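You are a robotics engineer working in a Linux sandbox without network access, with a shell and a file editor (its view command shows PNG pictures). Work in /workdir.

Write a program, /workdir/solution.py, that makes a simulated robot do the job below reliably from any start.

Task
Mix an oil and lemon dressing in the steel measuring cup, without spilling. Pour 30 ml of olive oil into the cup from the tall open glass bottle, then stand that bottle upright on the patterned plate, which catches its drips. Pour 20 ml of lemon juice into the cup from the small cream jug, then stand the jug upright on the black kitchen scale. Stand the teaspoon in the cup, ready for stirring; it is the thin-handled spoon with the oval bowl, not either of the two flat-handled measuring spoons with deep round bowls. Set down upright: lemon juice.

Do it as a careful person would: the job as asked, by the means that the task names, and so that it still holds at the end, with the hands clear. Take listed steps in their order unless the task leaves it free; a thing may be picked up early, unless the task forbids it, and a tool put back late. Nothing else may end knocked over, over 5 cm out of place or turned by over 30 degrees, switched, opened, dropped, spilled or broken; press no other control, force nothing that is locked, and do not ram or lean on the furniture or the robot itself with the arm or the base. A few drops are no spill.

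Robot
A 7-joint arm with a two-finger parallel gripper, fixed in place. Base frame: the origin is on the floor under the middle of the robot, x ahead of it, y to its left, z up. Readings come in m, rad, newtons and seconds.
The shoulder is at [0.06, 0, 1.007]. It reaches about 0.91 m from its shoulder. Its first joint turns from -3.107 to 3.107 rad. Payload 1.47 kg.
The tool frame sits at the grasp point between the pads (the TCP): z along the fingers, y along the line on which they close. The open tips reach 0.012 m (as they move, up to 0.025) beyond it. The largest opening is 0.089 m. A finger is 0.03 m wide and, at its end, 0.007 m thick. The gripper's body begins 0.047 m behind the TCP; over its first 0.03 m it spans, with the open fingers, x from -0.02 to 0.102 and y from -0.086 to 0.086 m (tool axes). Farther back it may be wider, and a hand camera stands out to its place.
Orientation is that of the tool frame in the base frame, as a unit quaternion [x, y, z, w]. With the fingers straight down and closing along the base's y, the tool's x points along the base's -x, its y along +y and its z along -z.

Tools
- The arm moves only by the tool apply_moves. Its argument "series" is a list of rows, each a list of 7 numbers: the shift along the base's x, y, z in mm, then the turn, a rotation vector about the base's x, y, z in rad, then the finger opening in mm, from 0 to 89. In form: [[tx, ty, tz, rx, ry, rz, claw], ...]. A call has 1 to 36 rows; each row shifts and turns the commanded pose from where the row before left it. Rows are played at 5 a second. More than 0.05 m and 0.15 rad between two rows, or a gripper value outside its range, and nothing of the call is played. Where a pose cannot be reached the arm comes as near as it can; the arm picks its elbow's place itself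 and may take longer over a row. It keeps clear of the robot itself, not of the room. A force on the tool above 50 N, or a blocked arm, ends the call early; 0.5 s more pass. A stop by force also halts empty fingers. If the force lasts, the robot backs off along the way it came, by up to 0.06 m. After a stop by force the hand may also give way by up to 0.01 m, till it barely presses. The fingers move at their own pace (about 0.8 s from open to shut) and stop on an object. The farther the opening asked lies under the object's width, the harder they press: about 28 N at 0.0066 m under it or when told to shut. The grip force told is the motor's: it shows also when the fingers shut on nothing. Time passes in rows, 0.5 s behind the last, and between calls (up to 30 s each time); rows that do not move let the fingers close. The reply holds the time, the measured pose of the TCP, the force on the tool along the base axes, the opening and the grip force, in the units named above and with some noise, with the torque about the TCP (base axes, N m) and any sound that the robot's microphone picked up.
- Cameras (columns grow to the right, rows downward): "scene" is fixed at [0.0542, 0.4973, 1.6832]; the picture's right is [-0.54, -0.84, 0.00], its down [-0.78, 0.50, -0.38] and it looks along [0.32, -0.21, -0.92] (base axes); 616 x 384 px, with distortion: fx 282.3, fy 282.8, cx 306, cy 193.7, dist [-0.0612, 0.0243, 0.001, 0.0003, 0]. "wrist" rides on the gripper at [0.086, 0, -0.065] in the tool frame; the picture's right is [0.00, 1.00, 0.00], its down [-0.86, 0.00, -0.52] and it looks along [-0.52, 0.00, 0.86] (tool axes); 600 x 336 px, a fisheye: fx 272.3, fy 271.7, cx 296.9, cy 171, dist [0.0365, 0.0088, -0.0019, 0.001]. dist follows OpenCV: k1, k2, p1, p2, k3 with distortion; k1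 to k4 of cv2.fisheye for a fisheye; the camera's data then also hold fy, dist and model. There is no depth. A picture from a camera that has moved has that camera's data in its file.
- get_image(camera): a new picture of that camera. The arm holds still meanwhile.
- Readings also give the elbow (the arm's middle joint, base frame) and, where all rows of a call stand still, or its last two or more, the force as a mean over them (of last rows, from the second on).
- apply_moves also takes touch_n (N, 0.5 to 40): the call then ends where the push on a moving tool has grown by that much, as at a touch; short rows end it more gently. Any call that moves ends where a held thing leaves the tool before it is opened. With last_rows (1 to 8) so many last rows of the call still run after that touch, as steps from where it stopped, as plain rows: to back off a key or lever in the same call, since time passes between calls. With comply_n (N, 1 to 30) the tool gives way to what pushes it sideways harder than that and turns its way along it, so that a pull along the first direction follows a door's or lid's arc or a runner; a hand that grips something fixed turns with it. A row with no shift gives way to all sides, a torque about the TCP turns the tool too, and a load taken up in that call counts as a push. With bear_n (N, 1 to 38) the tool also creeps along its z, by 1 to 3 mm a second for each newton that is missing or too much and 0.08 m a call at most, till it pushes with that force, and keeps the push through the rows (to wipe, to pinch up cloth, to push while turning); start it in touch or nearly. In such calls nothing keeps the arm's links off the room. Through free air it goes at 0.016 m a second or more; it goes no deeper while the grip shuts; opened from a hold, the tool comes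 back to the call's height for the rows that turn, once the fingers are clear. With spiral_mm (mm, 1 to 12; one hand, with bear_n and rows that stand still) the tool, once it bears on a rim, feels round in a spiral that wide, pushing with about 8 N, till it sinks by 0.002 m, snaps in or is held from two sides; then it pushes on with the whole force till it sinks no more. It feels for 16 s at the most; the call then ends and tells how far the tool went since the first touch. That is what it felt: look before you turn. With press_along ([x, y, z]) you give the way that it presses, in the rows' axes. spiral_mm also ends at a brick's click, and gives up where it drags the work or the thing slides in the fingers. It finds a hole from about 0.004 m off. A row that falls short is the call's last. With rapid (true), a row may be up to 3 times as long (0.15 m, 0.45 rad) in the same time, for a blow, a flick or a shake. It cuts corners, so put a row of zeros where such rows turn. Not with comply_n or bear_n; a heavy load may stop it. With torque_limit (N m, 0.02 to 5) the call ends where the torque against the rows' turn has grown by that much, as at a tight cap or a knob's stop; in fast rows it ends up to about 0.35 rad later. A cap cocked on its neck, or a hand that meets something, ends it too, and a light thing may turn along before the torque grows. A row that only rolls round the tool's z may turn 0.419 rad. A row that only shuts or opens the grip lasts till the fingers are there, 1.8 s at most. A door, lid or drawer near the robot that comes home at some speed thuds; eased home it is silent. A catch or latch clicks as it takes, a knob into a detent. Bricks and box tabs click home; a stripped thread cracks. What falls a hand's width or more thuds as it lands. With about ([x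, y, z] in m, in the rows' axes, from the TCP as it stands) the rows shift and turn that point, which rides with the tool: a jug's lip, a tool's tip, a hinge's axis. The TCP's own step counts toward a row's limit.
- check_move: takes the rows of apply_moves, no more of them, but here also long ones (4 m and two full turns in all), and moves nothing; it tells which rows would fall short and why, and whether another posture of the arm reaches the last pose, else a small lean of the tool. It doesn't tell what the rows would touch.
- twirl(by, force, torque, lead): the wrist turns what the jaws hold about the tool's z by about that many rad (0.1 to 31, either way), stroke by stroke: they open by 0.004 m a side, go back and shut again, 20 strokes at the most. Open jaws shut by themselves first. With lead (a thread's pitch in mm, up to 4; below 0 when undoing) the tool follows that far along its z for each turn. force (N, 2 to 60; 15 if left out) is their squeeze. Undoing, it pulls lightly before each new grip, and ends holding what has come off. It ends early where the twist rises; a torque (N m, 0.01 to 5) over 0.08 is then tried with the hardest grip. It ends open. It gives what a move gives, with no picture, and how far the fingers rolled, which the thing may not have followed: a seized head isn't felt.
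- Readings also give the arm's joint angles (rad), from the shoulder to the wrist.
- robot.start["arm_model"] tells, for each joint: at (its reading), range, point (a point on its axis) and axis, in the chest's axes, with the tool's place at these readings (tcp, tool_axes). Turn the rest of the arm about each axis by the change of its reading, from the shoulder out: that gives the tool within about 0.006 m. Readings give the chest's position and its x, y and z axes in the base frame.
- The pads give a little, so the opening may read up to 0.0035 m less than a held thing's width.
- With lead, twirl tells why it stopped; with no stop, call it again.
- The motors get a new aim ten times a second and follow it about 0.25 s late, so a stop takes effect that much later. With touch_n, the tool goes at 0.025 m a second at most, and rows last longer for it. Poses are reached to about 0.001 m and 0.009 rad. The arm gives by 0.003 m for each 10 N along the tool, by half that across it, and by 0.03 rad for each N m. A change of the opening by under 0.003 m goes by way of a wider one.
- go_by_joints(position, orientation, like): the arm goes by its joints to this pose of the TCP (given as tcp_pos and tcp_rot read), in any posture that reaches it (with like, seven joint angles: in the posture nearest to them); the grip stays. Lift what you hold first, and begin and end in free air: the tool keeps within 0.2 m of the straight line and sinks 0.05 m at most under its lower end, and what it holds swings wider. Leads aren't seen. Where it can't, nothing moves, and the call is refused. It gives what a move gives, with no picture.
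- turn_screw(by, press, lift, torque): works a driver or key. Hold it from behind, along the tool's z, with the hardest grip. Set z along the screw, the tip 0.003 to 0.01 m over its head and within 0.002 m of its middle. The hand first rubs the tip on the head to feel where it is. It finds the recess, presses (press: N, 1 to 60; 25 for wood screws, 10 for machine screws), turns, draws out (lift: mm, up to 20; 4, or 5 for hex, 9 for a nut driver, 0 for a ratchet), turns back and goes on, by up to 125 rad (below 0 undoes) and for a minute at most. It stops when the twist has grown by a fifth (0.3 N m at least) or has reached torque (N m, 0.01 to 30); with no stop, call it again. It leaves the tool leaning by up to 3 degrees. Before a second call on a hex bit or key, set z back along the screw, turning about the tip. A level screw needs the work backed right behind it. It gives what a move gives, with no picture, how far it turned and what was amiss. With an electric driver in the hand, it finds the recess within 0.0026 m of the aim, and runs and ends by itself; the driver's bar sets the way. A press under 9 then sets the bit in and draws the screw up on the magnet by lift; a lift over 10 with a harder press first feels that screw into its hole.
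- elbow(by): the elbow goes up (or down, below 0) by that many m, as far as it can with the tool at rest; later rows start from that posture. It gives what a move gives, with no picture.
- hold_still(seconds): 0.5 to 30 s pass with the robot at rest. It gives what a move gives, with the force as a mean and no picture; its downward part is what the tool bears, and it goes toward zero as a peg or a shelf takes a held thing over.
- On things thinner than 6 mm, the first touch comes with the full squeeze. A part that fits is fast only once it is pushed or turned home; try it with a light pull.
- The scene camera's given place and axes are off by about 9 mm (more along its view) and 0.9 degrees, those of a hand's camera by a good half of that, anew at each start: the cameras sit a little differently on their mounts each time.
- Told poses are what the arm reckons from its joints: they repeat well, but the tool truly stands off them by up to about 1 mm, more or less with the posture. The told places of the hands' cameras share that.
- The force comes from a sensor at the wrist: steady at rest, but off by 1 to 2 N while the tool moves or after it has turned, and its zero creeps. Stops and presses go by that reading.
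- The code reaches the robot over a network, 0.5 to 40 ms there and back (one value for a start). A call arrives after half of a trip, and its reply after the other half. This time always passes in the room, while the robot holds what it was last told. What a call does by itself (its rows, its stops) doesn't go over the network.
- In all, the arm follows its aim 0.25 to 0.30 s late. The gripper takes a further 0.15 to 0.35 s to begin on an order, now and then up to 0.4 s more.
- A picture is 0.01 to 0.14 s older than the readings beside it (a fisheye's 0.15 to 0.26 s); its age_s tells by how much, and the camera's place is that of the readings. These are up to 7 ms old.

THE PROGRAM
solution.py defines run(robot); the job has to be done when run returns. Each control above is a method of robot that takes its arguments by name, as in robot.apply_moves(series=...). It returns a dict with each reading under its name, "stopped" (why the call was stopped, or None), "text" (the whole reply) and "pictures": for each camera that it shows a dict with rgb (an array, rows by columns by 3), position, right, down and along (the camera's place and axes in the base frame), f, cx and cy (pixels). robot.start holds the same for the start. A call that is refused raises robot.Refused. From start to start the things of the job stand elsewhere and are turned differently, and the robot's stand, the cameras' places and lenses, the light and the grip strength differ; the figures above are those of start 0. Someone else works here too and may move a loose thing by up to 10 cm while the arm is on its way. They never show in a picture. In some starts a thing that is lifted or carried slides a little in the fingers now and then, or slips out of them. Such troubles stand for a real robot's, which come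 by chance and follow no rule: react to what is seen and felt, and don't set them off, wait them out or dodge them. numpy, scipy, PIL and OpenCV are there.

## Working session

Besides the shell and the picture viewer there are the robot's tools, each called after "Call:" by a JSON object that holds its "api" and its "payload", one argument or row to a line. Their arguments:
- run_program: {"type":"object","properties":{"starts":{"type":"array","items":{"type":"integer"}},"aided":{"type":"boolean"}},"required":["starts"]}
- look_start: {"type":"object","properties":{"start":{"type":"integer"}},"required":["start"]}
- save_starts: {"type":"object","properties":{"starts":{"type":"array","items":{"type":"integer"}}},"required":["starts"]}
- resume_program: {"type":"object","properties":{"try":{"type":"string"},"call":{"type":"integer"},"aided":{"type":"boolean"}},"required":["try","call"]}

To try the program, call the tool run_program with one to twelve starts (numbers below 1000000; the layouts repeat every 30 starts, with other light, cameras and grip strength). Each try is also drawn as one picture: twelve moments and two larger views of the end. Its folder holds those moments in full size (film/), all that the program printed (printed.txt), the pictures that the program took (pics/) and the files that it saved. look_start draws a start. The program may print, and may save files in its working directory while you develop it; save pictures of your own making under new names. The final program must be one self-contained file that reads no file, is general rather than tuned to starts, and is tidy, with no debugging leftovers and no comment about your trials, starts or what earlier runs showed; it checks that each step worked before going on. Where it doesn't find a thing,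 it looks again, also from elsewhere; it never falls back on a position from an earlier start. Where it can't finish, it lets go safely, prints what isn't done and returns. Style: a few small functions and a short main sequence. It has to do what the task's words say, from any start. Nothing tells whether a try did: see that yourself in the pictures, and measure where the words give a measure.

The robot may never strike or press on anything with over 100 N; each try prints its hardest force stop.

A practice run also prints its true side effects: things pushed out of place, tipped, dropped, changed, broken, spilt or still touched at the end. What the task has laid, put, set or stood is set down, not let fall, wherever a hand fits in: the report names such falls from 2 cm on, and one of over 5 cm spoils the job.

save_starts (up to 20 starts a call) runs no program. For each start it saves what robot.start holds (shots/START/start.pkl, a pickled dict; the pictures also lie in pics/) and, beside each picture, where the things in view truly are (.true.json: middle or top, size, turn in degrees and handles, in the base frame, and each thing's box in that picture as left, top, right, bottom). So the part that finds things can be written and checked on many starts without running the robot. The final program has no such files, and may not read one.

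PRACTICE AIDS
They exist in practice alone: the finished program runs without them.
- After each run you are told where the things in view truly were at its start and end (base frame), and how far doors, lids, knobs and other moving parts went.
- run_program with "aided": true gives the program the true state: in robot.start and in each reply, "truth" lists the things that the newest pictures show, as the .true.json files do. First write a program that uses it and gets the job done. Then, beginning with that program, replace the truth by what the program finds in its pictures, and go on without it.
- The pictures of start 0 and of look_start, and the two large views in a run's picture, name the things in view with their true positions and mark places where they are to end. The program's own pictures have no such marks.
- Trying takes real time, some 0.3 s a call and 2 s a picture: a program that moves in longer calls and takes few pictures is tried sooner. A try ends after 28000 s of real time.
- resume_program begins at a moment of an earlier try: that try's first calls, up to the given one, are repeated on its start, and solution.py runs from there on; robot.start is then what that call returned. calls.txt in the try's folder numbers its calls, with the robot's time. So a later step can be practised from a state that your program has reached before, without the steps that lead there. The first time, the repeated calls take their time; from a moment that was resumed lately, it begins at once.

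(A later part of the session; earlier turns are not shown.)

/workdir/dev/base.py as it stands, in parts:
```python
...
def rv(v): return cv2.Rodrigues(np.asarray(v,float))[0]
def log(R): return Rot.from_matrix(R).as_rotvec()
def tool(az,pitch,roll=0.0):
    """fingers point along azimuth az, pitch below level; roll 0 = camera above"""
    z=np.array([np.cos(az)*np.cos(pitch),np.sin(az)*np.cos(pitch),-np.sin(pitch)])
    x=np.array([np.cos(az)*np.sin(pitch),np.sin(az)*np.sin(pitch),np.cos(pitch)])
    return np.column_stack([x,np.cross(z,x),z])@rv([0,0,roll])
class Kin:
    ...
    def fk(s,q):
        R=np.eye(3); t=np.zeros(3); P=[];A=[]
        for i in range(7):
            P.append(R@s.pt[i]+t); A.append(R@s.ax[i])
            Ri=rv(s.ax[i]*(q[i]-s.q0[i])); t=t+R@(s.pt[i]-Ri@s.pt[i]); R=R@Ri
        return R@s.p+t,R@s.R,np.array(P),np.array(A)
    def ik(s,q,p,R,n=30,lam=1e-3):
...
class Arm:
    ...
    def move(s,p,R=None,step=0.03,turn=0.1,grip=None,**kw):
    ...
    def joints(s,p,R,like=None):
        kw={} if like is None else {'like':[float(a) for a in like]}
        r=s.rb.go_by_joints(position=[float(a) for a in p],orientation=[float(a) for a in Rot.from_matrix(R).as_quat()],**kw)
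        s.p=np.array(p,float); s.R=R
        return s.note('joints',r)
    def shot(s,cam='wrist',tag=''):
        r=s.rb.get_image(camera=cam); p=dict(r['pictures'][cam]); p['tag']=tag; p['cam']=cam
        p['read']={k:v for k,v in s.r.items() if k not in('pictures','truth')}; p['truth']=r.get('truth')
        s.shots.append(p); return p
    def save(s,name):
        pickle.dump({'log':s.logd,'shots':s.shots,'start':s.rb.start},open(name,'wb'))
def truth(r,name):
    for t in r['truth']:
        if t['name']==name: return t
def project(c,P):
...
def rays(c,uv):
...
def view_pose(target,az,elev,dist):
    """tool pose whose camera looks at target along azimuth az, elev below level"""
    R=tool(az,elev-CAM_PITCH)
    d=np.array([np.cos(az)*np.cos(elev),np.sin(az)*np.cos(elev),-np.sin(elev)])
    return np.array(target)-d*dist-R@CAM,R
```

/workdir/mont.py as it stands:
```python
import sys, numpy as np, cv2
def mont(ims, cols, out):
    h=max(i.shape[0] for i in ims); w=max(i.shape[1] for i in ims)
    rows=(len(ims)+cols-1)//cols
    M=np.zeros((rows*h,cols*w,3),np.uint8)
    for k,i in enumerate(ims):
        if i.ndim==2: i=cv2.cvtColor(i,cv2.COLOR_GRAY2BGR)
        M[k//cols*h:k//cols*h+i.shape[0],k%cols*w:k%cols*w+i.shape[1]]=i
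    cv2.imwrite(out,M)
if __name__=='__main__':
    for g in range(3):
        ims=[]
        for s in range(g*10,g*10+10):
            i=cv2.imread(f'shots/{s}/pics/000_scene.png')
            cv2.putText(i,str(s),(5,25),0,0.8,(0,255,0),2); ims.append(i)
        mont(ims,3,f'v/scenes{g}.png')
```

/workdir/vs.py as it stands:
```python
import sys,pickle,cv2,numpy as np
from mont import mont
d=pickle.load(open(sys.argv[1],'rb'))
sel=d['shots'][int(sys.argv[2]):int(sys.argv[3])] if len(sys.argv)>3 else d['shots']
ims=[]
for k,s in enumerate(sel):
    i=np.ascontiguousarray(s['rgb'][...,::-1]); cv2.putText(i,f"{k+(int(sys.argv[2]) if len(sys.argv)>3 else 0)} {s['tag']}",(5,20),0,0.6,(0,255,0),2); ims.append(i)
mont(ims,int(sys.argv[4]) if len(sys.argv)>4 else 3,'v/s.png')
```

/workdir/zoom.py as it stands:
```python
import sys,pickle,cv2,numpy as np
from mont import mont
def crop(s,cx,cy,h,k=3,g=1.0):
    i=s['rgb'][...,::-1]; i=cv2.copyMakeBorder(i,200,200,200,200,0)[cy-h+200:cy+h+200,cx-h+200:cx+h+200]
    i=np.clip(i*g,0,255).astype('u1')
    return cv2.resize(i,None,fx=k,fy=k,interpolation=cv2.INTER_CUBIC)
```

View /workdir/v/s.png

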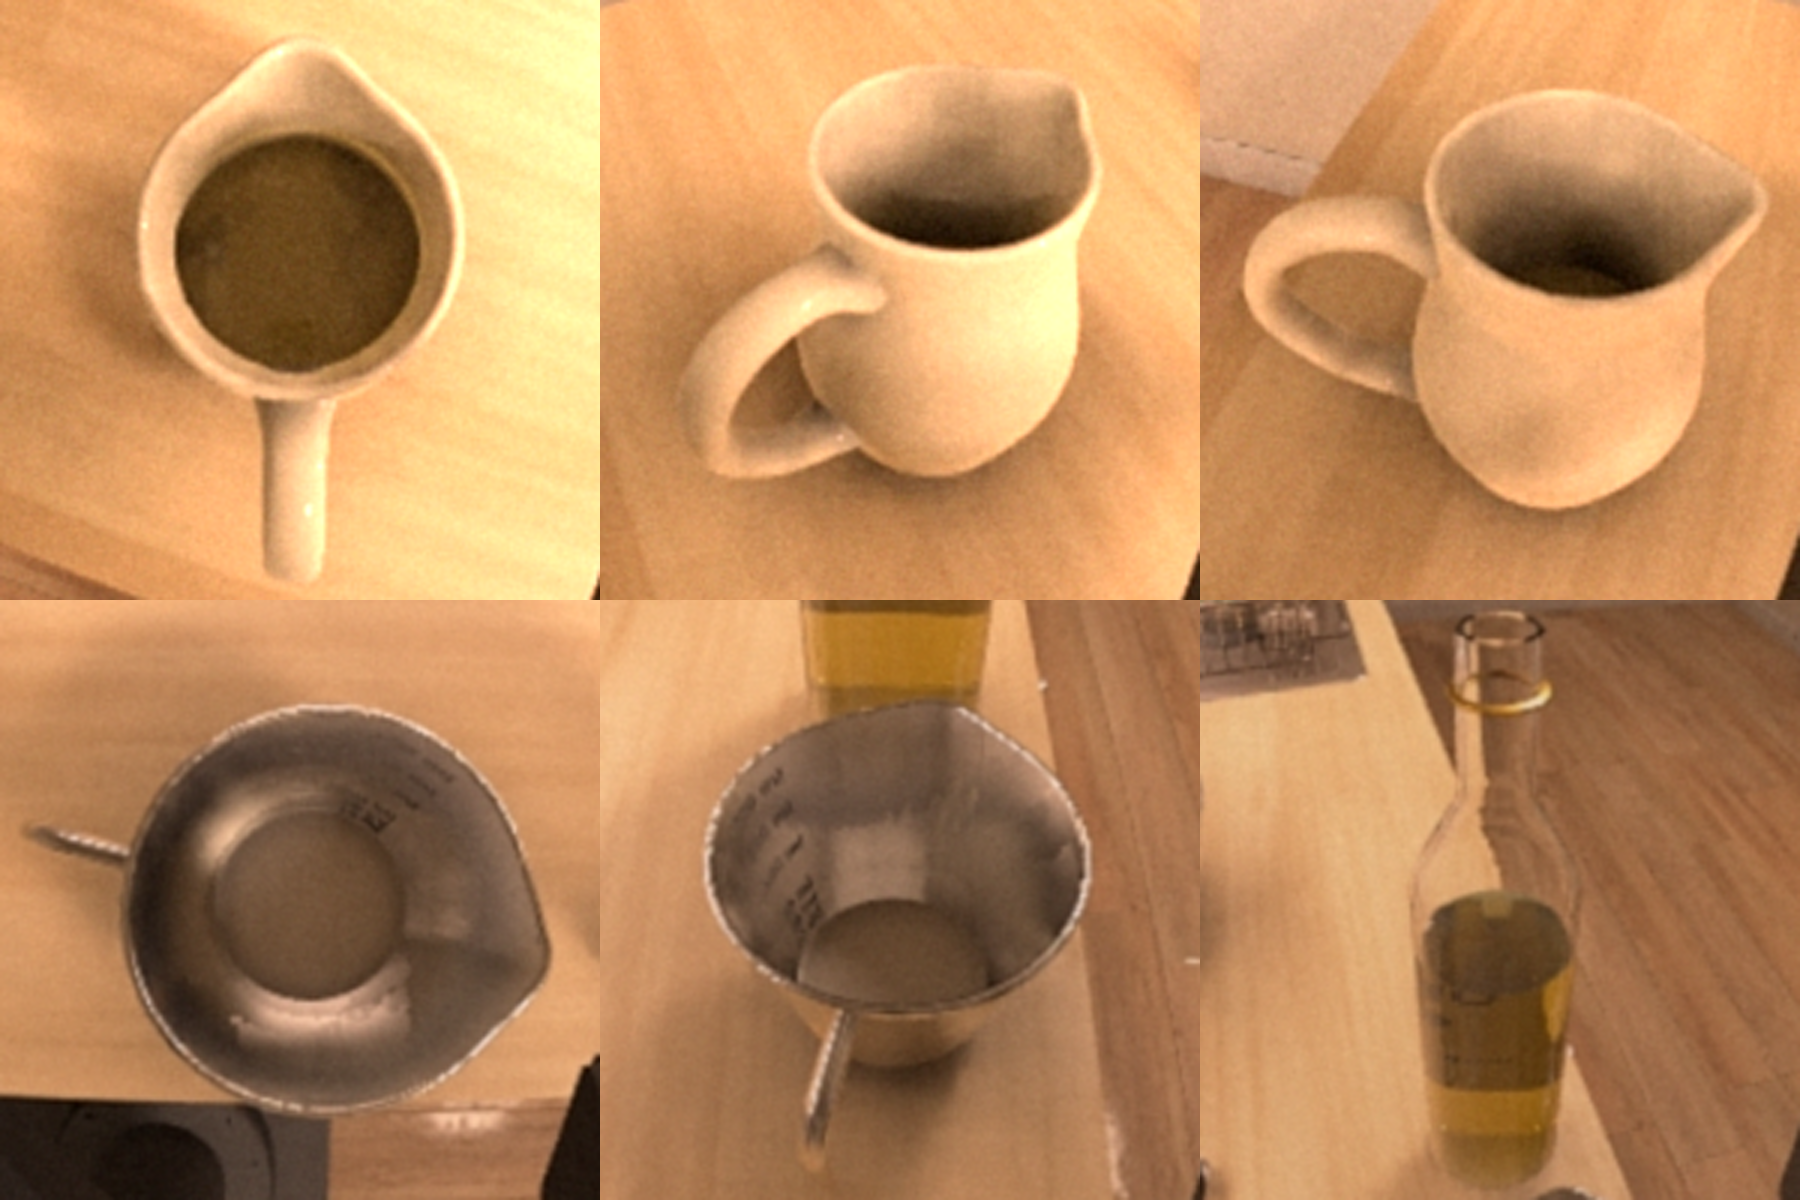

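```bash
cd /workdir
cat > t4.py <<'E'
import sys; sys.path.insert(0,'dev')
from base import *
d=pickle.load(open('runs/004_start0/e1.pkl','rb')); K=Kin(d['start'])
L=d['log']; prev=d['start']
for kind,r,p,R in L:
    q0=np.array(prev['joint angles']); q1=np.array(r['joint angles'])
    pf=K.fk(q1)[0]
    if kind=='move' and np.abs(q1-q0).max()>0.02:
        p0,R0=K.fk(q0)[:2]; p1,R1=K.fk(q1)[:2]; q=q0
        for t in np.linspace(0,1,21)[1:]:
            q,ok=K.ik(q,p0+(p1-p0)*t,rv(log(R1@R0.T)*t)@R0)
        print('dq',q1-q0,'err',q1-q,'dt %.1f'%(r['clock']-prev['clock']), 'fk',(pf-r['tcp_pos'])*1000)
    elif kind=='joints': print('   joints',np.abs(q1-q0).max(),'dt %.1f'%(r['clock']-prev['clock']))
    prev=r
# zero config
p,R,P,A=K.fk(np.zeros(7)); print(p,R,P,A,sep='\n')
E
python3 t4.py
```

```text
dq [ 0.118  0.311 -0.174 -0.558  0.093  0.252 -0.183] err [-0.019   0.0081  0.0027  0.0013  0.0101 -0.0041 -0.0098] dt 1.4 fk [-0.4198  0.2828 -0.5853]
   joints 2.836 dt 3.9
dq [-0.001 -0.019  0.001  0.058  0.    -0.039  0.002] err [-0.0015 -0.      0.0011  0.      0.0008 -0.     -0.0005] dt 0.7 fk [-0.446   0.2824 -0.8122]
dq [-0.002  0.017  0.002 -0.058  0.004  0.039 -0.006] err [-0.003  -0.      0.0022  0.      0.0014 -0.0001 -0.001 ] dt 0.8 fk [-0.636  -0.0126  0.4765]
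   joints 0.42599999999999993 dt 2.1
   joints 0.461 dt 1.4
   joints 0.8200000000000001 dt 1.7
dq [-0.029 -0.138 -0.014  0.853 -0.075 -0.703  0.201] err [-0.0036 -0.0002  0.0033  0.0001  0.0013 -0.0003 -0.001 ] dt 2.4 fk [-0.5859 -0.1879  0.5212]
dq [-0.037  0.135  0.066 -0.852  0.085  0.701 -0.213] err [-0.059  -0.002   0.0515  0.0005  0.009  -0.0019 -0.0054] dt 2.3 fk [ 0.0805 -0.0713 -0.084 ]
   joints 1.791 dt 2.8
dq [-0.028 -0.285  0.04   1.086  0.053 -0.703 -0.398] err [-0.0406  0.0001  0.041   0.0001 -0.0007 -0.0004  0.0005] dt 2.4 fk [-0.0831  0.1838  0.4331]
dq [ 0.058  0.292 -0.082 -1.1   -0.039  0.712  0.394] err [ 0.0538 -0.0011 -0.0882 -0.0032  0.0338  0.0091 -0.0122] dt 2.4 fk [-0.9259 -0.1701  0.0729]
   joints 1.388 dt 2.3
dq [ 0.159  0.181 -0.004  0.515  0.932 -0.274 -1.097] err [-0.033  -0.0024  0.0291  0.0017 -0.0002  0.0133  0.0076] dt 2.5 fk [ 0.5784 -0.2503  0.3042]
dq [-0.161 -0.18   0.004 -0.52  -0.937  0.278  1.103] err [-0.0031 -0.0002  0.0018 -0.0002  0.0019  0.0015 -0.001 ] dt 2.6 fk [-0.0007 -0.351  -0.0454]
   joints 0.933 dt 2.0
dq [ 0.005  0.095  0.045  0.619 -0.012 -0.354 -0.622] err [-0.0238  0.0009  0.0253  0.0003 -0.0027 -0.0032  0.0012] dt 2.5 fk [ 0.315  -0.0711 -0.4383]
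dq [-0.051 -0.093  0.002 -0.623  0.007  0.354  0.625] err [-0.0203  0.0003  0.0216  0.0001 -0.0014 -0.0011  0.0004] dt 2.6 fk [ 0.1376 -0.0324  0.2034]
   joints 1.121 dt 2.2
dq [ 0.042 -0.338  0.051  0.95   0.094 -0.598 -0.142] err [ 0.0112  0.0006 -0.0085  0.0008 -0.0118 -0.0036  0.0095] dt 2.3 fk [-0.2241 -0.2405 -0.4186]
dq [-0.033  0.338 -0.053 -0.95  -0.1    0.598  0.147] err [-0.0039 -0.0001  0.0015 -0.0001  0.0022  0.0007 -0.002 ] dt 2.4 fk [-0.1484 -0.3591  0.0493]
   joints 1.464 dt 2.4
dq [-0.065 -0.374  0.07   0.912 -0.14  -0.609 -0.341] err [-0.0623 -0.0045  0.0511 -0.0018  0.0119  0.0066 -0.0125] dt 2.2 fk [0.1746 0.1621 0.6973]
dq [ 0.03   0.381 -0.044 -0.904  0.167  0.612  0.349] err [ 0.0233 -0.0006 -0.0274 -0.0005  0.0029  0.0015 -0.0022] dt 2.1 fk [ 0.1217 -0.208  -0.0641]
   joints 3.442 dt 4.6
dq [ 0.104  0.126  0.142  0.717  0.077 -0.412  0.681] err [ 0.0668  0.0604 -0.0496 -0.0061 -0.0406  0.0354  0.0412] dt 2.7 fk [-0.2984  0.1253 -0.2721]
dq [-0.048 -0.088 -0.157 -0.724 -0.108  0.44  -0.656] err [-0.0064 -0.0042  0.0019  0.0006  0.0037 -0.0032 -0.0029] dt 2.8 fk [-0.5879  0.2341 -0.0283]
   joints 2.0549999999999997 dt 3.1
dq [ 0.063 -0.04   0.006  1.007  0.274 -0.936 -0.368] err [ 0.0129  0.0001 -0.0129  0.0001 -0.0006 -0.0001  0.0004] dt 2.9 fk [-0.3976  0.6246 -0.2347]
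dq [-0.038  0.039 -0.03  -1.005 -0.276  0.936  0.368] err [ 0.0112 -0.     -0.0114 -0.      0.0003  0.0001 -0.0001] dt 3.0 fk [-0.5162 -0.4808 -0.4558]
   joints 0.9430000000000001 dt 2.6
dq [ 0.55   0.274 -0.731  0.506 -0.51  -0.778  0.634] err [-0.     -0.      0.0001  0.      0.0001  0.     -0.0001] dt 2.7 fk [-0.8905  0.124  -0.8162]
dq [-0.641 -0.274  0.827 -0.506  0.489  0.778 -0.616] err [ 0.0273 -0.0002 -0.0285  0.0001  0.0047 -0.0003 -0.0029] dt 2.7 fk [-0.2301  0.0722 -0.417 ]
   joints 0.665 dt 1.5
dq [-0.052 -0.08  -0.032  0.817 -0.155 -0.73   0.219] err [-0.02    0.0008  0.0209 -0.0005 -0.0072  0.0012  0.0049] dt 3.2 fk [-1.0003  0.1908 -0.0172]
dq [ 0.015  0.084  0.081 -0.821  0.139  0.734 -0.213] err [-0.0169  0.0013  0.0224 -0.0003 -0.0081  0.0011  0.0036] dt 2.4 fk [ 0.5065 -0.3723  0.7821]
   joints 0.875 dt 2.5
dq [-0.005 -0.059  0.     0.139 -0.002 -0.081  0.   ] err [-0.0025  0.0001  0.0012  0.      0.0015 -0.0001 -0.0013] dt 1.8 fk [-0.1979  0.0371  0.1884]
dq [ 0.     0.058  0.002 -0.136  0.005  0.079 -0.005] err [-0.0032  0.0002  0.0015  0.      0.0018 -0.0001 -0.0015] dt 1.0 fk [ 0.1341 -0.1995 -0.253 ]
   joints 1.791 dt 2.7
dq [-0.043  0.014  0.019  0.309  0.233 -0.144  0.373] err [-0.0225  0.0002  0.0239 -0.0004 -0.0014  0.0018  0.0009] dt 1.6 fk [-0.5415  0.4189 -0.533 ]
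dq [ 0.    -0.01   0.028 -0.315 -0.236  0.147 -0.377] err [-0.0208  0.0003  0.0225 -0.0004 -0.0018  0.0016  0.0003] dt 1.6 fk [-0.4483  0.8249 -0.1798]
[-0.041  -0.0001  1.8893]
[[-1.      0.0001 -0.    ]
 [-0.0001 -1.      0.0001]
 [-0.      0.0001  1.    ]]
[[ 0.0599  0.      1.007 ]
 [ 0.0599  0.      1.007 ]
 [ 0.0599 -0.      1.3   ]
 [ 0.1124  0.      1.3   ]
 [ 0.0349 -0.      1.6425]
 [ 0.0349 -0.      1.6425]
 [-0.0411 -0.      1.7395]]
[[ 0.      0.      1.    ]
 [-0.      1.      0.    ]
 [-0.      0.      1.    ]
 [-0.      1.     -0.    ]
 [ 0.      0.0001  1.    ]
 [-0.0001  1.     -0.    ]
 [-0.      0.0001  1.    ]]
```

```bash
cd /workdir
cat > dev/e2.py <<'E'
def run(robot):
    A=Arm(robot); S=robot.start; d=np.radians
    c=S['pictures']['scene']
    A.move(A.p+[0,0,0.15])
    z=np.array([0.54,0.84,0]); z/=np.linalg.norm(z); a=np.array(c['along']); z=z-a*(z@a); z/=np.linalg.norm(z)
    R0=np.column_stack([np.cross(a,z),a,z])
    ctr=c['position']+a*0.33
    for k,roll in enumerate((0,90,180,270)):
        R=R0@rv([0,0,d(roll)])
        p=ctr+z*0.10
        try: A.joints(p,R)
        except robot.Refused as e: print(roll,e); continue
        A.shot('scene',f'roll{roll}')
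        if roll==90:
            for g in (60,30,0,89):
                A.move(A.p,grip=g); A.move(A.p); A.shot('scene',f'g{g}'); A.shot('wrist',f'g{g}')
    bot=np.array(truth(S,'olive oil bottle')['centre']); jug=np.array(truth(S,'lemon juice jug')['centre'])
    # side views of the bottle, from the right along the counter's edge
    def best(p,R):
        rng=np.random.default_rng(0); out=[]
        for k in range(60):
            q,ok=A.kin.ik(rng.uniform(A.kin.lim[:,0],A.kin.lim[:,1]),p,R,60)
            if ok:
                P=A.kin.fk(q)[2]
                out.append((min(np.min(q-A.kin.lim[:,0]),np.min(A.kin.lim[:,1]-q),0.4)+2*P[3,2]+2*P[4,2],k,q))
        return max(out)[2] if out else None
    p,R=view_pose(bot+[0,0,0.04],d(125),d(30),0.3)
    q=best(p+[0,0,0.15],R); print(q)
    A.joints(p+[0,0,0.15],R,q)
    A.move(p,R); A.shot('wrist','bot30'); A.shot('scene')
    R=tool(d(125),0)
    for back,h in ((0.2,1.05),(0.1,1.05),(0.1,1.0),(0.05,1.0)):
        p=np.r_[bot[:2],h]-R[:,2]*back
        A.move(p,R,touch_n=8); print(A.q,A.r['elbow']); A.shot('wrist',f'bot {back} {h}')
    A.shot('scene')
    A.save('e2.pkl')
E
cat dev/base.py dev/e2.py > solution.py
```

```text
(no output)
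```

Call:
{"api": "run_program", "payload": {
  "starts": [0],
  "aided": true
}}

```text
start 0: the program crashed; ended at 4 s after 6 calls; force stops 0; side effects: none; picture: runs/005_start0/film.png
truly, at the start (base frame, m): olive oil bottle middle [0.443, 0.084, 1.034], turned 69.0 degrees; steel measuring cup middle [0.352, 0.181, 0.932], turned -59.0 degrees; salad plate middle [0.317, 0.667, 0.911], turned 120.0 degrees; lemon juice jug middle [0.047, 0.535, 0.95], turned -116.0 degrees; kitchen scale pan top [0.582, 0.582, 0.918], turned -45.0 degrees; teaspoon middle [0.59, 0.236, 0.907], turned -127.0 degrees; big measuring spoon middle [0.394, 0.327, 0.909], turned -45.0 degrees
truly, at the end (base frame, m): olive oil bottle middle [0.443, 0.084, 1.034], turned 69.0 degrees; steel measuring cup middle [0.352, 0.181, 0.932], turned -59.0 degrees; salad plate middle [0.317, 0.667, 0.911], turned 120.0 degrees; lemon juice jug middle [0.047, 0.535, 0.95], turned -116.0 degrees; kitchen scale pan top [0.582, 0.582, 0.918], turned -45.0 degrees; teaspoon middle [0.59, 0.236, 0.907], turned -127.0 degrees
0 it found no way there; nothing moved
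90 it found no way there; nothing moved
180 it found no way there; nothing moved
270 it found no way there; nothing moved
None
Traceback (most recent call last):
  File "solution.py", line 131, in run
    A.joints(p+[0,0,0.15],R,q)
    ~~~~~~~~^^^^^^^^^^^^^^^^^^
  File "solution.py", line 62, in joints
    r=s.rb.go_by_joints(position=[float(a) for a in p],orientation=[float(a) for a in Rot.from_matrix(R).as_quat()],**kw)
Refused: it found no way there; nothing moved
```

```bash
cd /workdir; cat > t5.py <<'E'
import sys; sys.path.insert(0,'dev')
from base import *
def cam(s): return pickle.load(open(f'shots/{s}/start.pkl','rb'))['pictures']['scene']
def tri(obs):
    M=np.zeros((3,3));b=np.zeros(3)
    for s,uv in obs:
        c=cam(s); d=rays(c,uv); Pm=np.eye(3)-np.outer(d,d); M+=Pm;b+=Pm@c['position']
    X=np.linalg.solve(M,b); return X,[project(cam(s),X)-uv for s,uv in obs]
print('pole foot',tri([(0,(420,293)),(1,(397,290)),(7,(216,130)),(10,(464,305)),(15,(118,352)),(22,(374,235)),(25,(410,270))]))
print('head',tri([(1,(555,65)),(19,(327,25)),(15,(42,78)),(29,(33,92)),(25,(530,20))]))
print('mill top',tri([(0,(186,38)),(4,(218,62)),(9,(161,60)),(14,(213,93))]))
print('mill top a=0',tri([(1,(150,115)),(2,(346,115)),(6,(299,53))]))
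E
python3 t5.py
```

```text
pole foot (array([-0.11  ,  0.1722,  0.7363]), [array([-0.6932,  3.8413]), array([ 1.2167, -5.4364]), array([1.159 , 1.3981]), array([1.2042, 7.3756]), array([ 7.1891, -4.4391]), array([ 1.044 , -2.9329]), array([-1.4198, -0.313 ])])
head (array([-0.0764,  0.18  ,  1.5392]), [array([ 2.0695, -1.2702]), array([ 7.4634, -0.655 ]), array([0.6943, 0.8618]), array([-11.9545,   6.017 ]), array([ 3.6173, -4.4872])])
mill top (array([0.8039, 0.4191, 1.1515]), [array([-4.798 ,  2.9511]), array([-2.4467,  1.6455]), array([25.5895, -1.2224]), array([-13.3655,  -6.0781])])
mill top a=0 (array([ 0.9029, -0.3073,  1.0953]), [array([-23.9108,   3.8234]), array([9.6585, 0.2642]), array([12.9357,  6.0118])])
```

```bash
cd /workdir; cat > dev/kin.py <<'E'

def skew(v):
    K=np.zeros(v.shape[:-1]+(3,3)); K[...,0,1]=-v[...,2];K[...,0,2]=v[...,1];K[...,1,2]=-v[...,0]
    return K-np.swapaxes(K,-1,-2)
class BK:
    def __init__(s,start):
        k=Kin(start); s.__dict__.update(k.__dict__); s.K=skew(s.ax); s.K2=s.K@s.K
    def fk(s,Q):
        Q=np.atleast_2d(Q); n=len(Q); a=Q-s.q0
        M=np.eye(3)+np.sin(a)[...,None,None]*s.K+(1-np.cos(a))[...,None,None]*s.K2
        P=np.empty((n,7,3));A=np.empty((n,7,3)); R=M[:,0]; P[:,0]=s.pt[0]; A[:,0]=s.ax[0]
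        for i in range(1,7):
            P[:,i]=P[:,i-1]+R@(s.pt[i]-s.pt[i-1]); A[:,i]=R@s.ax[i]; R=R@M[:,i]
        return P[:,6]+R@(s.p-s.pt[6]),R@s.R,P,A
    def ik(s,Q,p,R,n=3,damp=1e-4):
        for k in range(n+1):
            pp,RR,P,A=s.fk(Q); e=np.c_[p-pp,Rot.from_matrix(R@RR.transpose(0,2,1)).as_rotvec()]
            if k==n: return Q,np.abs(e).max(1)
            Jt=np.concatenate([np.cross(A,pp[:,None]-P),A],2)
            d=(Jt@np.linalg.solve(Jt.transpose(0,2,1)@Jt+damp*np.eye(6),e[...,None]))[...,0]
            d*=np.minimum(1,0.5/(np.abs(d).max(1,keepdims=True)+1e-9))
            Q=np.clip(Q+d,s.lim[:,0],s.lim[:,1])
    def postures(s,p,R,n=200,seed=0):
        Q=np.random.default_rng(seed).uniform(s.lim[:,0]*0.8,s.lim[:,1]*0.8,(n,7))
        Q,e=s.ik(Q,p,R,40,1e-3); return Q[e<1e-3]
HAND=np.array([[0,y,z,0.016] for y in(-0.055,0.055) for z in (0,-0.025)]+[[0,y,-0.07,0.025] for y in(-0.06,-0.03,0,0.03,0.06)]
   +[[0.085,y,-0.075,0.025] for y in(-0.01,0.01)]+[[0.05,0,-0.11,0.025]]+[[0,0,z,0.055] for z in (-0.11,-0.15)])
def balls(K,Q):
    p,R,P,A=K.fk(Q)
    h=p[:,None]+HAND[:,:3]@R.transpose(0,2,1)
    up=[P[:,1]+(P[:,2]-P[:,1])*t for t in (0.35,0.7,1)]
    fore=[P[:,3]+(P[:,4]-P[:,3])*t for t in (0,0.2,0.4,0.6,0.8,1)]
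    wr=[P[:,6]-R[:,:,2]*t for t in (0.097,0.05)]
    C=np.concatenate([np.stack(up+fore+wr,1),h],1)
    r=np.r_[[0.065]*3,[0.07,0.065,0.06,0.06,0.06,0.065],[0.05,0.05],HAND[:,3]]
    return C,r
def clearance(K,Q,cyl):
    C,r=balls(K,Q)
    c=(C[:,3:,2]-r[3:]-0.9).min(1)
    def cy(C,r,x,y,rad,top):
        a=np.hypot(C[...,0]-x,C[...,1]-y)-rad; b=C[...,2]-top
        return (np.where((a>0)&(b>0),np.hypot(a,b),np.maximum(a,b))-r).min(1)
    for o in list(cyl)+[(-0.11,0.175,0.035,1.5)]: c=np.minimum(c,cy(C,r,*o))
    c=np.minimum(c,(np.linalg.norm(C-[-0.08,0.18,1.55],axis=2)-r-0.11).min(1))
    c=np.minimum(c,cy(C[:,7:],r[7:],0.06,0,0.08,1.07))
    d=np.linalg.norm(C[:,8:,None]-C[:,None,:3],axis=3)-r[8:,None]-r[None,:3]
    c=np.minimum(c,d.min((1,2)))
    d=np.linalg.norm(C[:,11:,None]-C[:,None,3:7],axis=3)-r[11:,None]-r[None,3:7]+0.02
    return np.minimum(c,d.min((1,2)))
def line(a,b,step=0.06):
    n=int(np.abs(b-a).max()/step)+2; return a+(b-a)*np.linspace(0,1,n)[:,None]
def joint_way(K,qa,qb,cyl,rng=np.random.default_rng(0)):
    need=min(0.04,clearance(K,np.array([qa,qb]),cyl).min()-0.005)
    ok=lambda a,b: clearance(K,line(a,b),cyl).min()>=need
    if ok(qa,qb): return [qb]
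    for k in range(600):
        m=np.clip(qa+(qb-qa)*rng.uniform(0.2,0.8)+rng.normal(0,0.15+k/600,7),K.lim[:,0]+0.1,K.lim[:,1]-0.1)
        if ok(qa,m) and ok(m,qb): return [m,qb]
def goto(A,K,p,R,cyl,q=None):
    if q is None:
        Q=K.postures(p,R)
        Q=np.r_[Q,K.ik(A.q[None],p,R,30)[0]]; Q=Q[K.ik(Q,p,R,0)[1]<1e-3]
        if not len(Q): print('no ik'); return False
        m=np.minimum(Q-K.lim[:,0],K.lim[:,1]-Q).min(1); c=clearance(K,Q,cyl)
        sc=np.minimum(c,0.04)*100+np.minimum(m,0.3)*5-0.3*np.abs(Q-A.q).max(1)
        k=sc.argmax(); q=Q[k]
        if c[k]<0.005: print('no clear posture',c[k]); return False
    way=joint_way(K,A.q,q,cyl)
    if way is None: print('no way'); return False
    for b in way:
        pts=line(A.q,b,0.9)[1:]
        for m in pts:
            pp,RR=K.fk(m)[:2]
            try: A.joints(pp[0],RR[0],m)
            except A.rb.Refused as e: print('refused',e,A.q,m); return False
            if np.abs(A.q-m).max()>0.1: print('other posture',A.q,m)
    return True
def obstacles(S,skip=()):
    out=[]
    for n,r,top in (('olive oil bottle',0.034,1.168),('steel measuring cup',0.06,0.965),('lemon juice jug',0.06,1.0),('salad plate',0.115,0.921)):
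        if n not in skip: out.append((*truth(S,n)['centre'][:2],r,top))
    s=truth(S,'kitchen scale pan'); a=np.radians(s['yaw']+90); u=np.array([np.cos(a),np.sin(a)]); v=np.array([-u[1],u[0]])
    out.append((*(np.array(s['top'][:2])-0.17*u-0.51*v),0.14,1.0))
    return out
E
cat > dev/e2.py <<'E'
def run(robot):
    A=Arm(robot); S=robot.start; d=np.radians; K=BK(S); cyl=obstacles(S)
    c=S['pictures']['scene']
    A.move(A.p+[0,0,0.1])
    z=np.array([0.54,0.84,0]); z/=np.linalg.norm(z); a=np.array(c['along']); z=z-a*(z@a); z/=np.linalg.norm(z)
    R0=np.column_stack([np.cross(a,z),a,z])
    ctr=c['position']+a*0.35
    for k,roll in enumerate((0,90,180,270)):
        R=R0@rv([0,0,d(roll)])
        p=ctr+z*0.12
        if not goto(A,K,p,R,cyl): continue
        A.shot('scene',f'roll{roll}')
        if roll==90:
            for g in (60,30,0,89):
                A.move(A.p,grip=g); A.move(A.p); A.shot('scene',f'g{g}'); A.shot('wrist',f'g{g}')
    bot=np.array(truth(S,'olive oil bottle')['centre']); jug=np.array(truth(S,'lemon juice jug')['centre'])
    for az,el,dist,h in ((100,30,0.3,0.04),(60,20,0.22,0.06),(0,30,0.25,0.03)):
        if goto(A,K,*view_pose(bot+[0,0,h],d(az),d(el),dist),cyl): A.shot('wrist',f'bot{az}')
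    for az,el,dist,h in ((154,25,0.2,0.0),(120,35,0.2,0.0),(154,70,0.14,0.0),(64,75,0.14,0)):
        if goto(A,K,*view_pose(jug+[0,0,h],d(az),d(el),dist),cyl): A.shot('wrist',f'jug{az}')
    cup=np.array(truth(S,'steel measuring cup')['centre'])
    for az,el,dist,h in ((0,55,0.13,0.0),(-20,35,0.17,0.0),(30,60,0.13,0)):
        if goto(A,K,*view_pose(cup+[0,0,h],d(az),d(el),dist),cyl): A.shot('wrist',f'cup{az}')
    sp=np.array(truth(S,'teaspoon')['centre'])
    for az,el,dist,h in ((-37,40,0.17,0.0),(-37,80,0.15,0.0)):
        if goto(A,K,*view_pose(sp+[0,0,h],d(az),d(el),dist),cyl): A.shot('wrist',f'spoon{az}')
    A.save('e2.pkl')
E
cat dev/base.py dev/kin.py dev/e2.py > solution.py
```

```text
(no output)
```

Call:
{"api": "run_program", "payload": {
  "starts": [0],
  "aided": true
}}

```text
start 0: the program ran to its end; ended at 50 s after 49 calls; force stops 0; side effects: none; picture: runs/006_start0/film.png
truly, at the start (base frame, m): olive oil bottle middle [0.443, 0.084, 1.034], turned 69.0 degrees; steel measuring cup middle [0.352, 0.181, 0.932], turned -59.0 degrees; salad plate middle [0.317, 0.667, 0.911], turned 120.0 degrees; lemon juice jug middle [0.047, 0.535, 0.95], turned -116.0 degrees; kitchen scale pan top [0.582, 0.582, 0.918], turned -45.0 degrees; teaspoon middle [0.59, 0.236, 0.907], turned -127.0 degrees; big measuring spoon middle [0.394, 0.327, 0.909], turned -45.0 degrees
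truly, at the end (base frame, m): olive oil bottle middle [0.443, 0.084, 1.034], turned 69.0 degrees; steel measuring cup middle [0.352, 0.181, 0.932], turned -59.0 degrees; salad plate middle [0.317, 0.667, 0.911], turned 120.0 degrees; lemon juice jug middle [0.047, 0.535, 0.95], turned -116.0 degrees; kitchen scale pan top [0.582, 0.582, 0.918], turned -45.0 degrees; teaspoon middle [0.59, 0.236, 0.907], turned -127.0 degrees; small measuring spoon middle [0.436, 0.37, 0.906], turned -45.0 degrees; big measuring spoon middle [0.394, 0.327, 0.909], turned -45.0 degrees; pak choi leaf middle [0.779, 0.144, 0.911], turned -174.0 degrees; salt dish middle [0.756, 0.417, 0.923], turned -45.0 degrees; grey bowl middle [0.771, 0.106, 0.946], turned -45.0 degrees; lettuce leaf middle [0.757, 0.078, 0.918], turned -37.0 degrees; cress sprig middle [0.811, 0.111, 0.917], turned 102.0 degrees; kitchen scale middle [0.569, 0.569, 0.909], turned -45.0 degrees; pak choi leaf middle [0.787, 0.075, 0.911], turned 32.0 degrees; salt shaker middle [0.887, 0.435, 0.944], turned -45.0 degrees
truly, parts that move: top drawer slides from 0 (shut) to 475 (open) mm: 0 at the start, 0 to 0 on the way, 0 at the end; second drawer slides from 0 (shut) to 475 (open) mm: 0 at the start, 0 to 0 on the way, 0 at the end
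other posture [ 0.88  -0.223  0.389  1.613  1.232  0.201 -0.962] [ 1.3605 -0.2089  0.0008  1.6414  1.0063  0.1094 -0.8373]
other posture [ 2.236 -0.164 -0.525  1.806  1.384 -0.731  1.318] [ 2.3514 -0.1775 -0.6211  1.8007  1.3773 -0.7511  1.2996]
other posture [ 0.265 -0.532  0.75   2.133 -0.314 -0.183 -0.517] [ 0.2426 -0.5374  0.7292  2.1124 -0.5375 -0.1872 -0.3018]
other posture [ 0.272 -0.532  0.815  2.143  0.068 -0.182 -0.084] [ 0.2562 -0.5357  0.7444  2.1287 -0.3841 -0.1844  0.3373]
other posture [-1.595  1.159  1.515  1.553  0.422  1.808 -1.611] [-1.5967  1.2991  1.6304  1.5664  0.3044  1.7578 -1.5072]
no clear posture -0.020302585220031102
no clear posture -0.02057145851277631
other posture [-2.286  1.255  2.419  2.838  2.449  1.175 -2.498] [-2.1105  1.4111  2.3297  2.8123  2.4075  1.0277 -2.6592]
other posture [-1.421  0.211  2.464  2.735  1.939  1.133 -2.67 ] [-1.5202  0.1997  2.5653  2.7377  1.9505  1.1518 -2.6629]
no clear posture -0.000928073283761835
no clear posture -0.002453692686523526
no clear posture -0.001817415413838494
no clear posture -0.0083289873144331
no clear posture -0.05158252735123911
no clear posture -0.016838929241790868
other posture [-1.492 -0.143  2.395  2.046  2.199  0.305 -2.433] [-1.639  -0.1289  2.5529  2.0363  2.2213  0.2786 -2.4698]
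```

```bash
cd /workdir; python3 vs.py runs/006_start0/e2.pkl; cat runs/006_start0/calls.txt | head -20
```

```text
1 1.4 s apply_moves
2 3.0 s go_by_joints
3 4.6 s go_by_joints
4 6.1 s go_by_joints
5 7.7 s go_by_joints
6 7.7 s get_image
7 9.4 s go_by_joints
8 11.0 s go_by_joints
9 11.0 s get_image
10 12.4 s apply_moves
11 13.2 s apply_moves
12 13.2 s get_image
13 13.2 s get_image
14 14.6 s apply_moves
15 15.3 s apply_moves
16 15.3 s get_image
17 15.3 s get_image
18 16.7 s apply_moves
19 17.5 s apply_moves
20 17.5 s get_image
```

View /workdir/v/s.png

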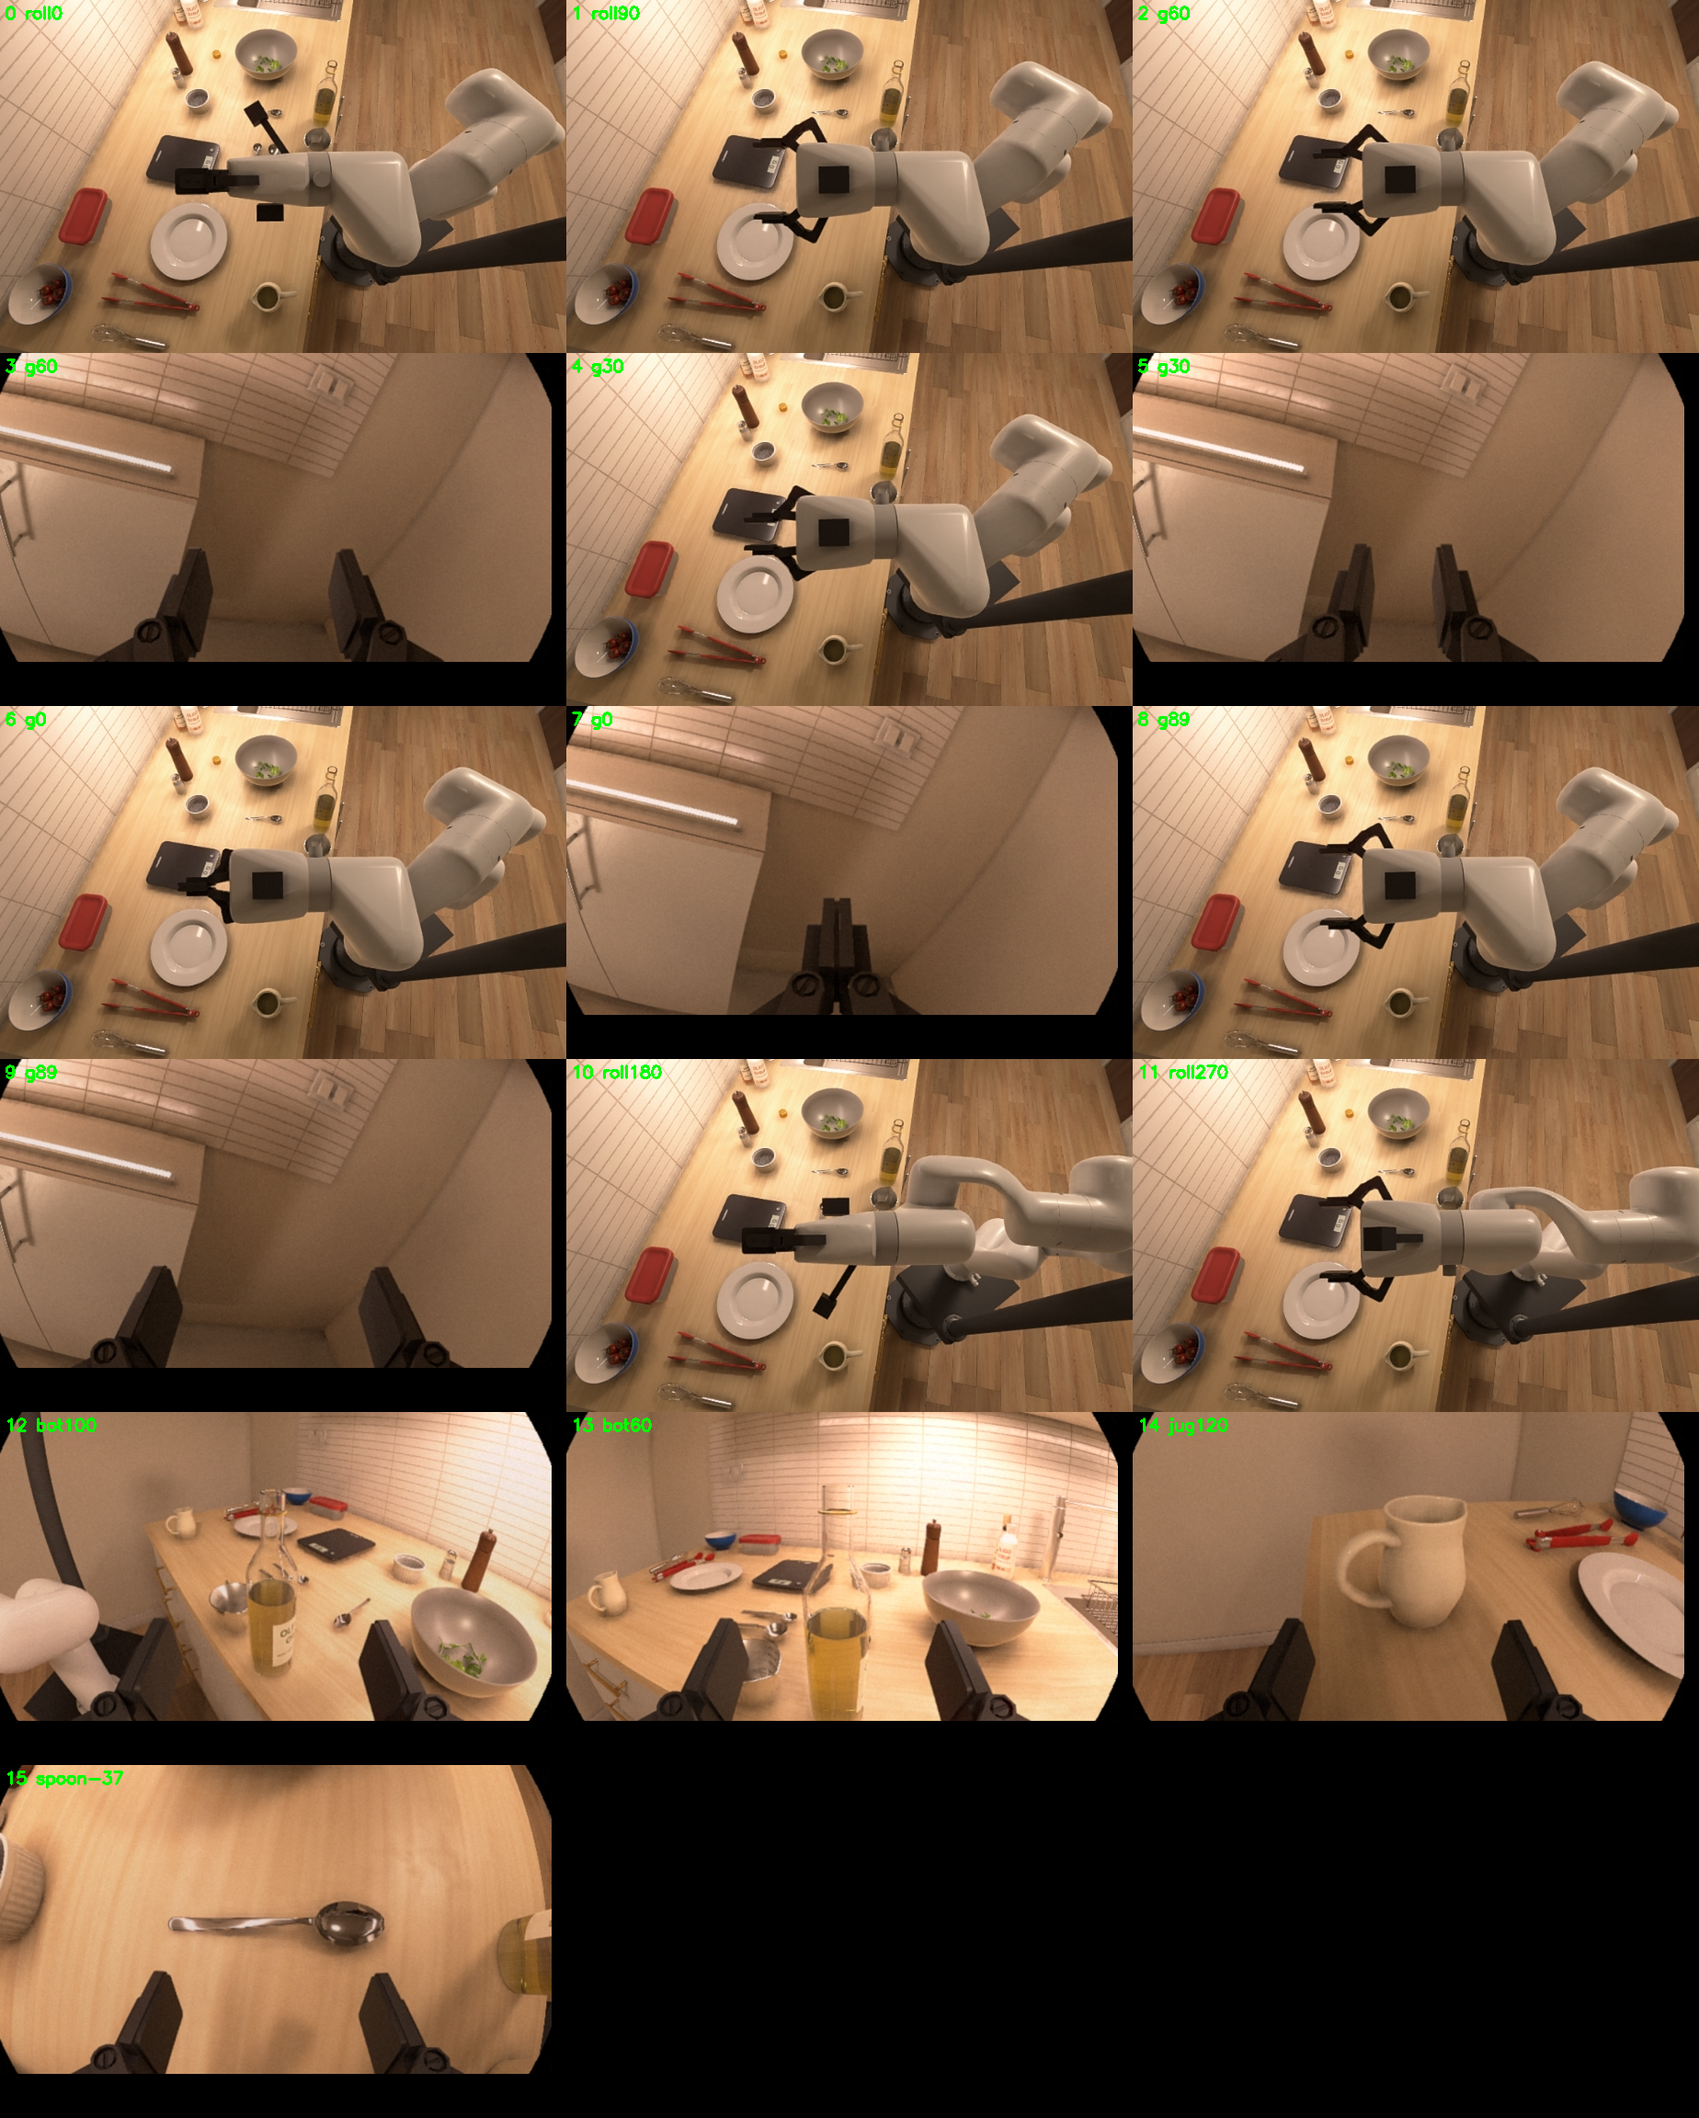

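```bash
cd /workdir; cat > rect.py <<'E'
import sys; sys.path.insert(0,'dev')
from base import *
from mont import mont
def rect(s,o,ex,ey,xr,yr,res,grid=0.01,gain=1.0,lab=2):
    X,Y=np.meshgrid(np.arange(xr[0],xr[1],res),np.arange(yr[1],yr[0],-res))
    P=np.array(o)+X[...,None]*ex+Y[...,None]*ey; uv=project(s,P).astype('f4')
    im=cv2.remap(np.ascontiguousarray(s['rgb'][...,::-1]),uv[...,0],uv[...,1],cv2.INTER_CUBIC)
    im=np.clip(im*gain,0,255).astype('u1'); ov=im.copy()
    if grid:
      for k in range(int(np.ceil(xr[0]/grid)),int(xr[1]/grid)+1):
        x=int(round((k*grid-xr[0])/res)); cv2.line(ov,(x,0),(x,im.shape[0]),(0,255,0) if k else (0,0,255),1)
        if k%lab==0: cv2.putText(im,str(round(k*grid*1000)),(x-10,12),0,0.35,(255,0,0),1);cv2.putText(ov,str(round(k*grid*1000)),(x-10,12),0,0.35,(255,0,0),1)
      for k in range(int(np.ceil(yr[0]/grid)),int(yr[1]/grid)+1):
        y=int(round((yr[1]-k*grid)/res)); cv2.line(ov,(0,y),(im.shape[1],y),(0,255,0) if k else (0,0,255),1)
        if k%lab==0: cv2.putText(im,str(round(k*grid*1000)),(2,y+4),0,0.35,(255,0,0),1);cv2.putText(ov,str(round(k*grid*1000)),(2,y+4),0,0.35,(255,0,0),1)
    return cv2.addWeighted(im,0.7,ov,0.3,0)
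def pose(s): return np.array(s['read']['tcp_pos']),Rot.from_quat(s['read']['tcp_rot']).as_matrix()
E
python3 - <<'E'
from rect import *
S=pickle.load(open('runs/006_start0/e2.pkl','rb'))['shots']
ims=[]
for k,ax in ((0,0),(10,0),(11,1),(2,1),(4,1),(6,1)):
    p,R=pose(S[k]); ims.append(rect(S[k],p,R[:,2],R[:,ax],(-0.4,0.05),(-0.12,0.13),0.0005,0.02,1.4))
mont(ims,2,'v/s.png')
E
```

```text
(no output)
```

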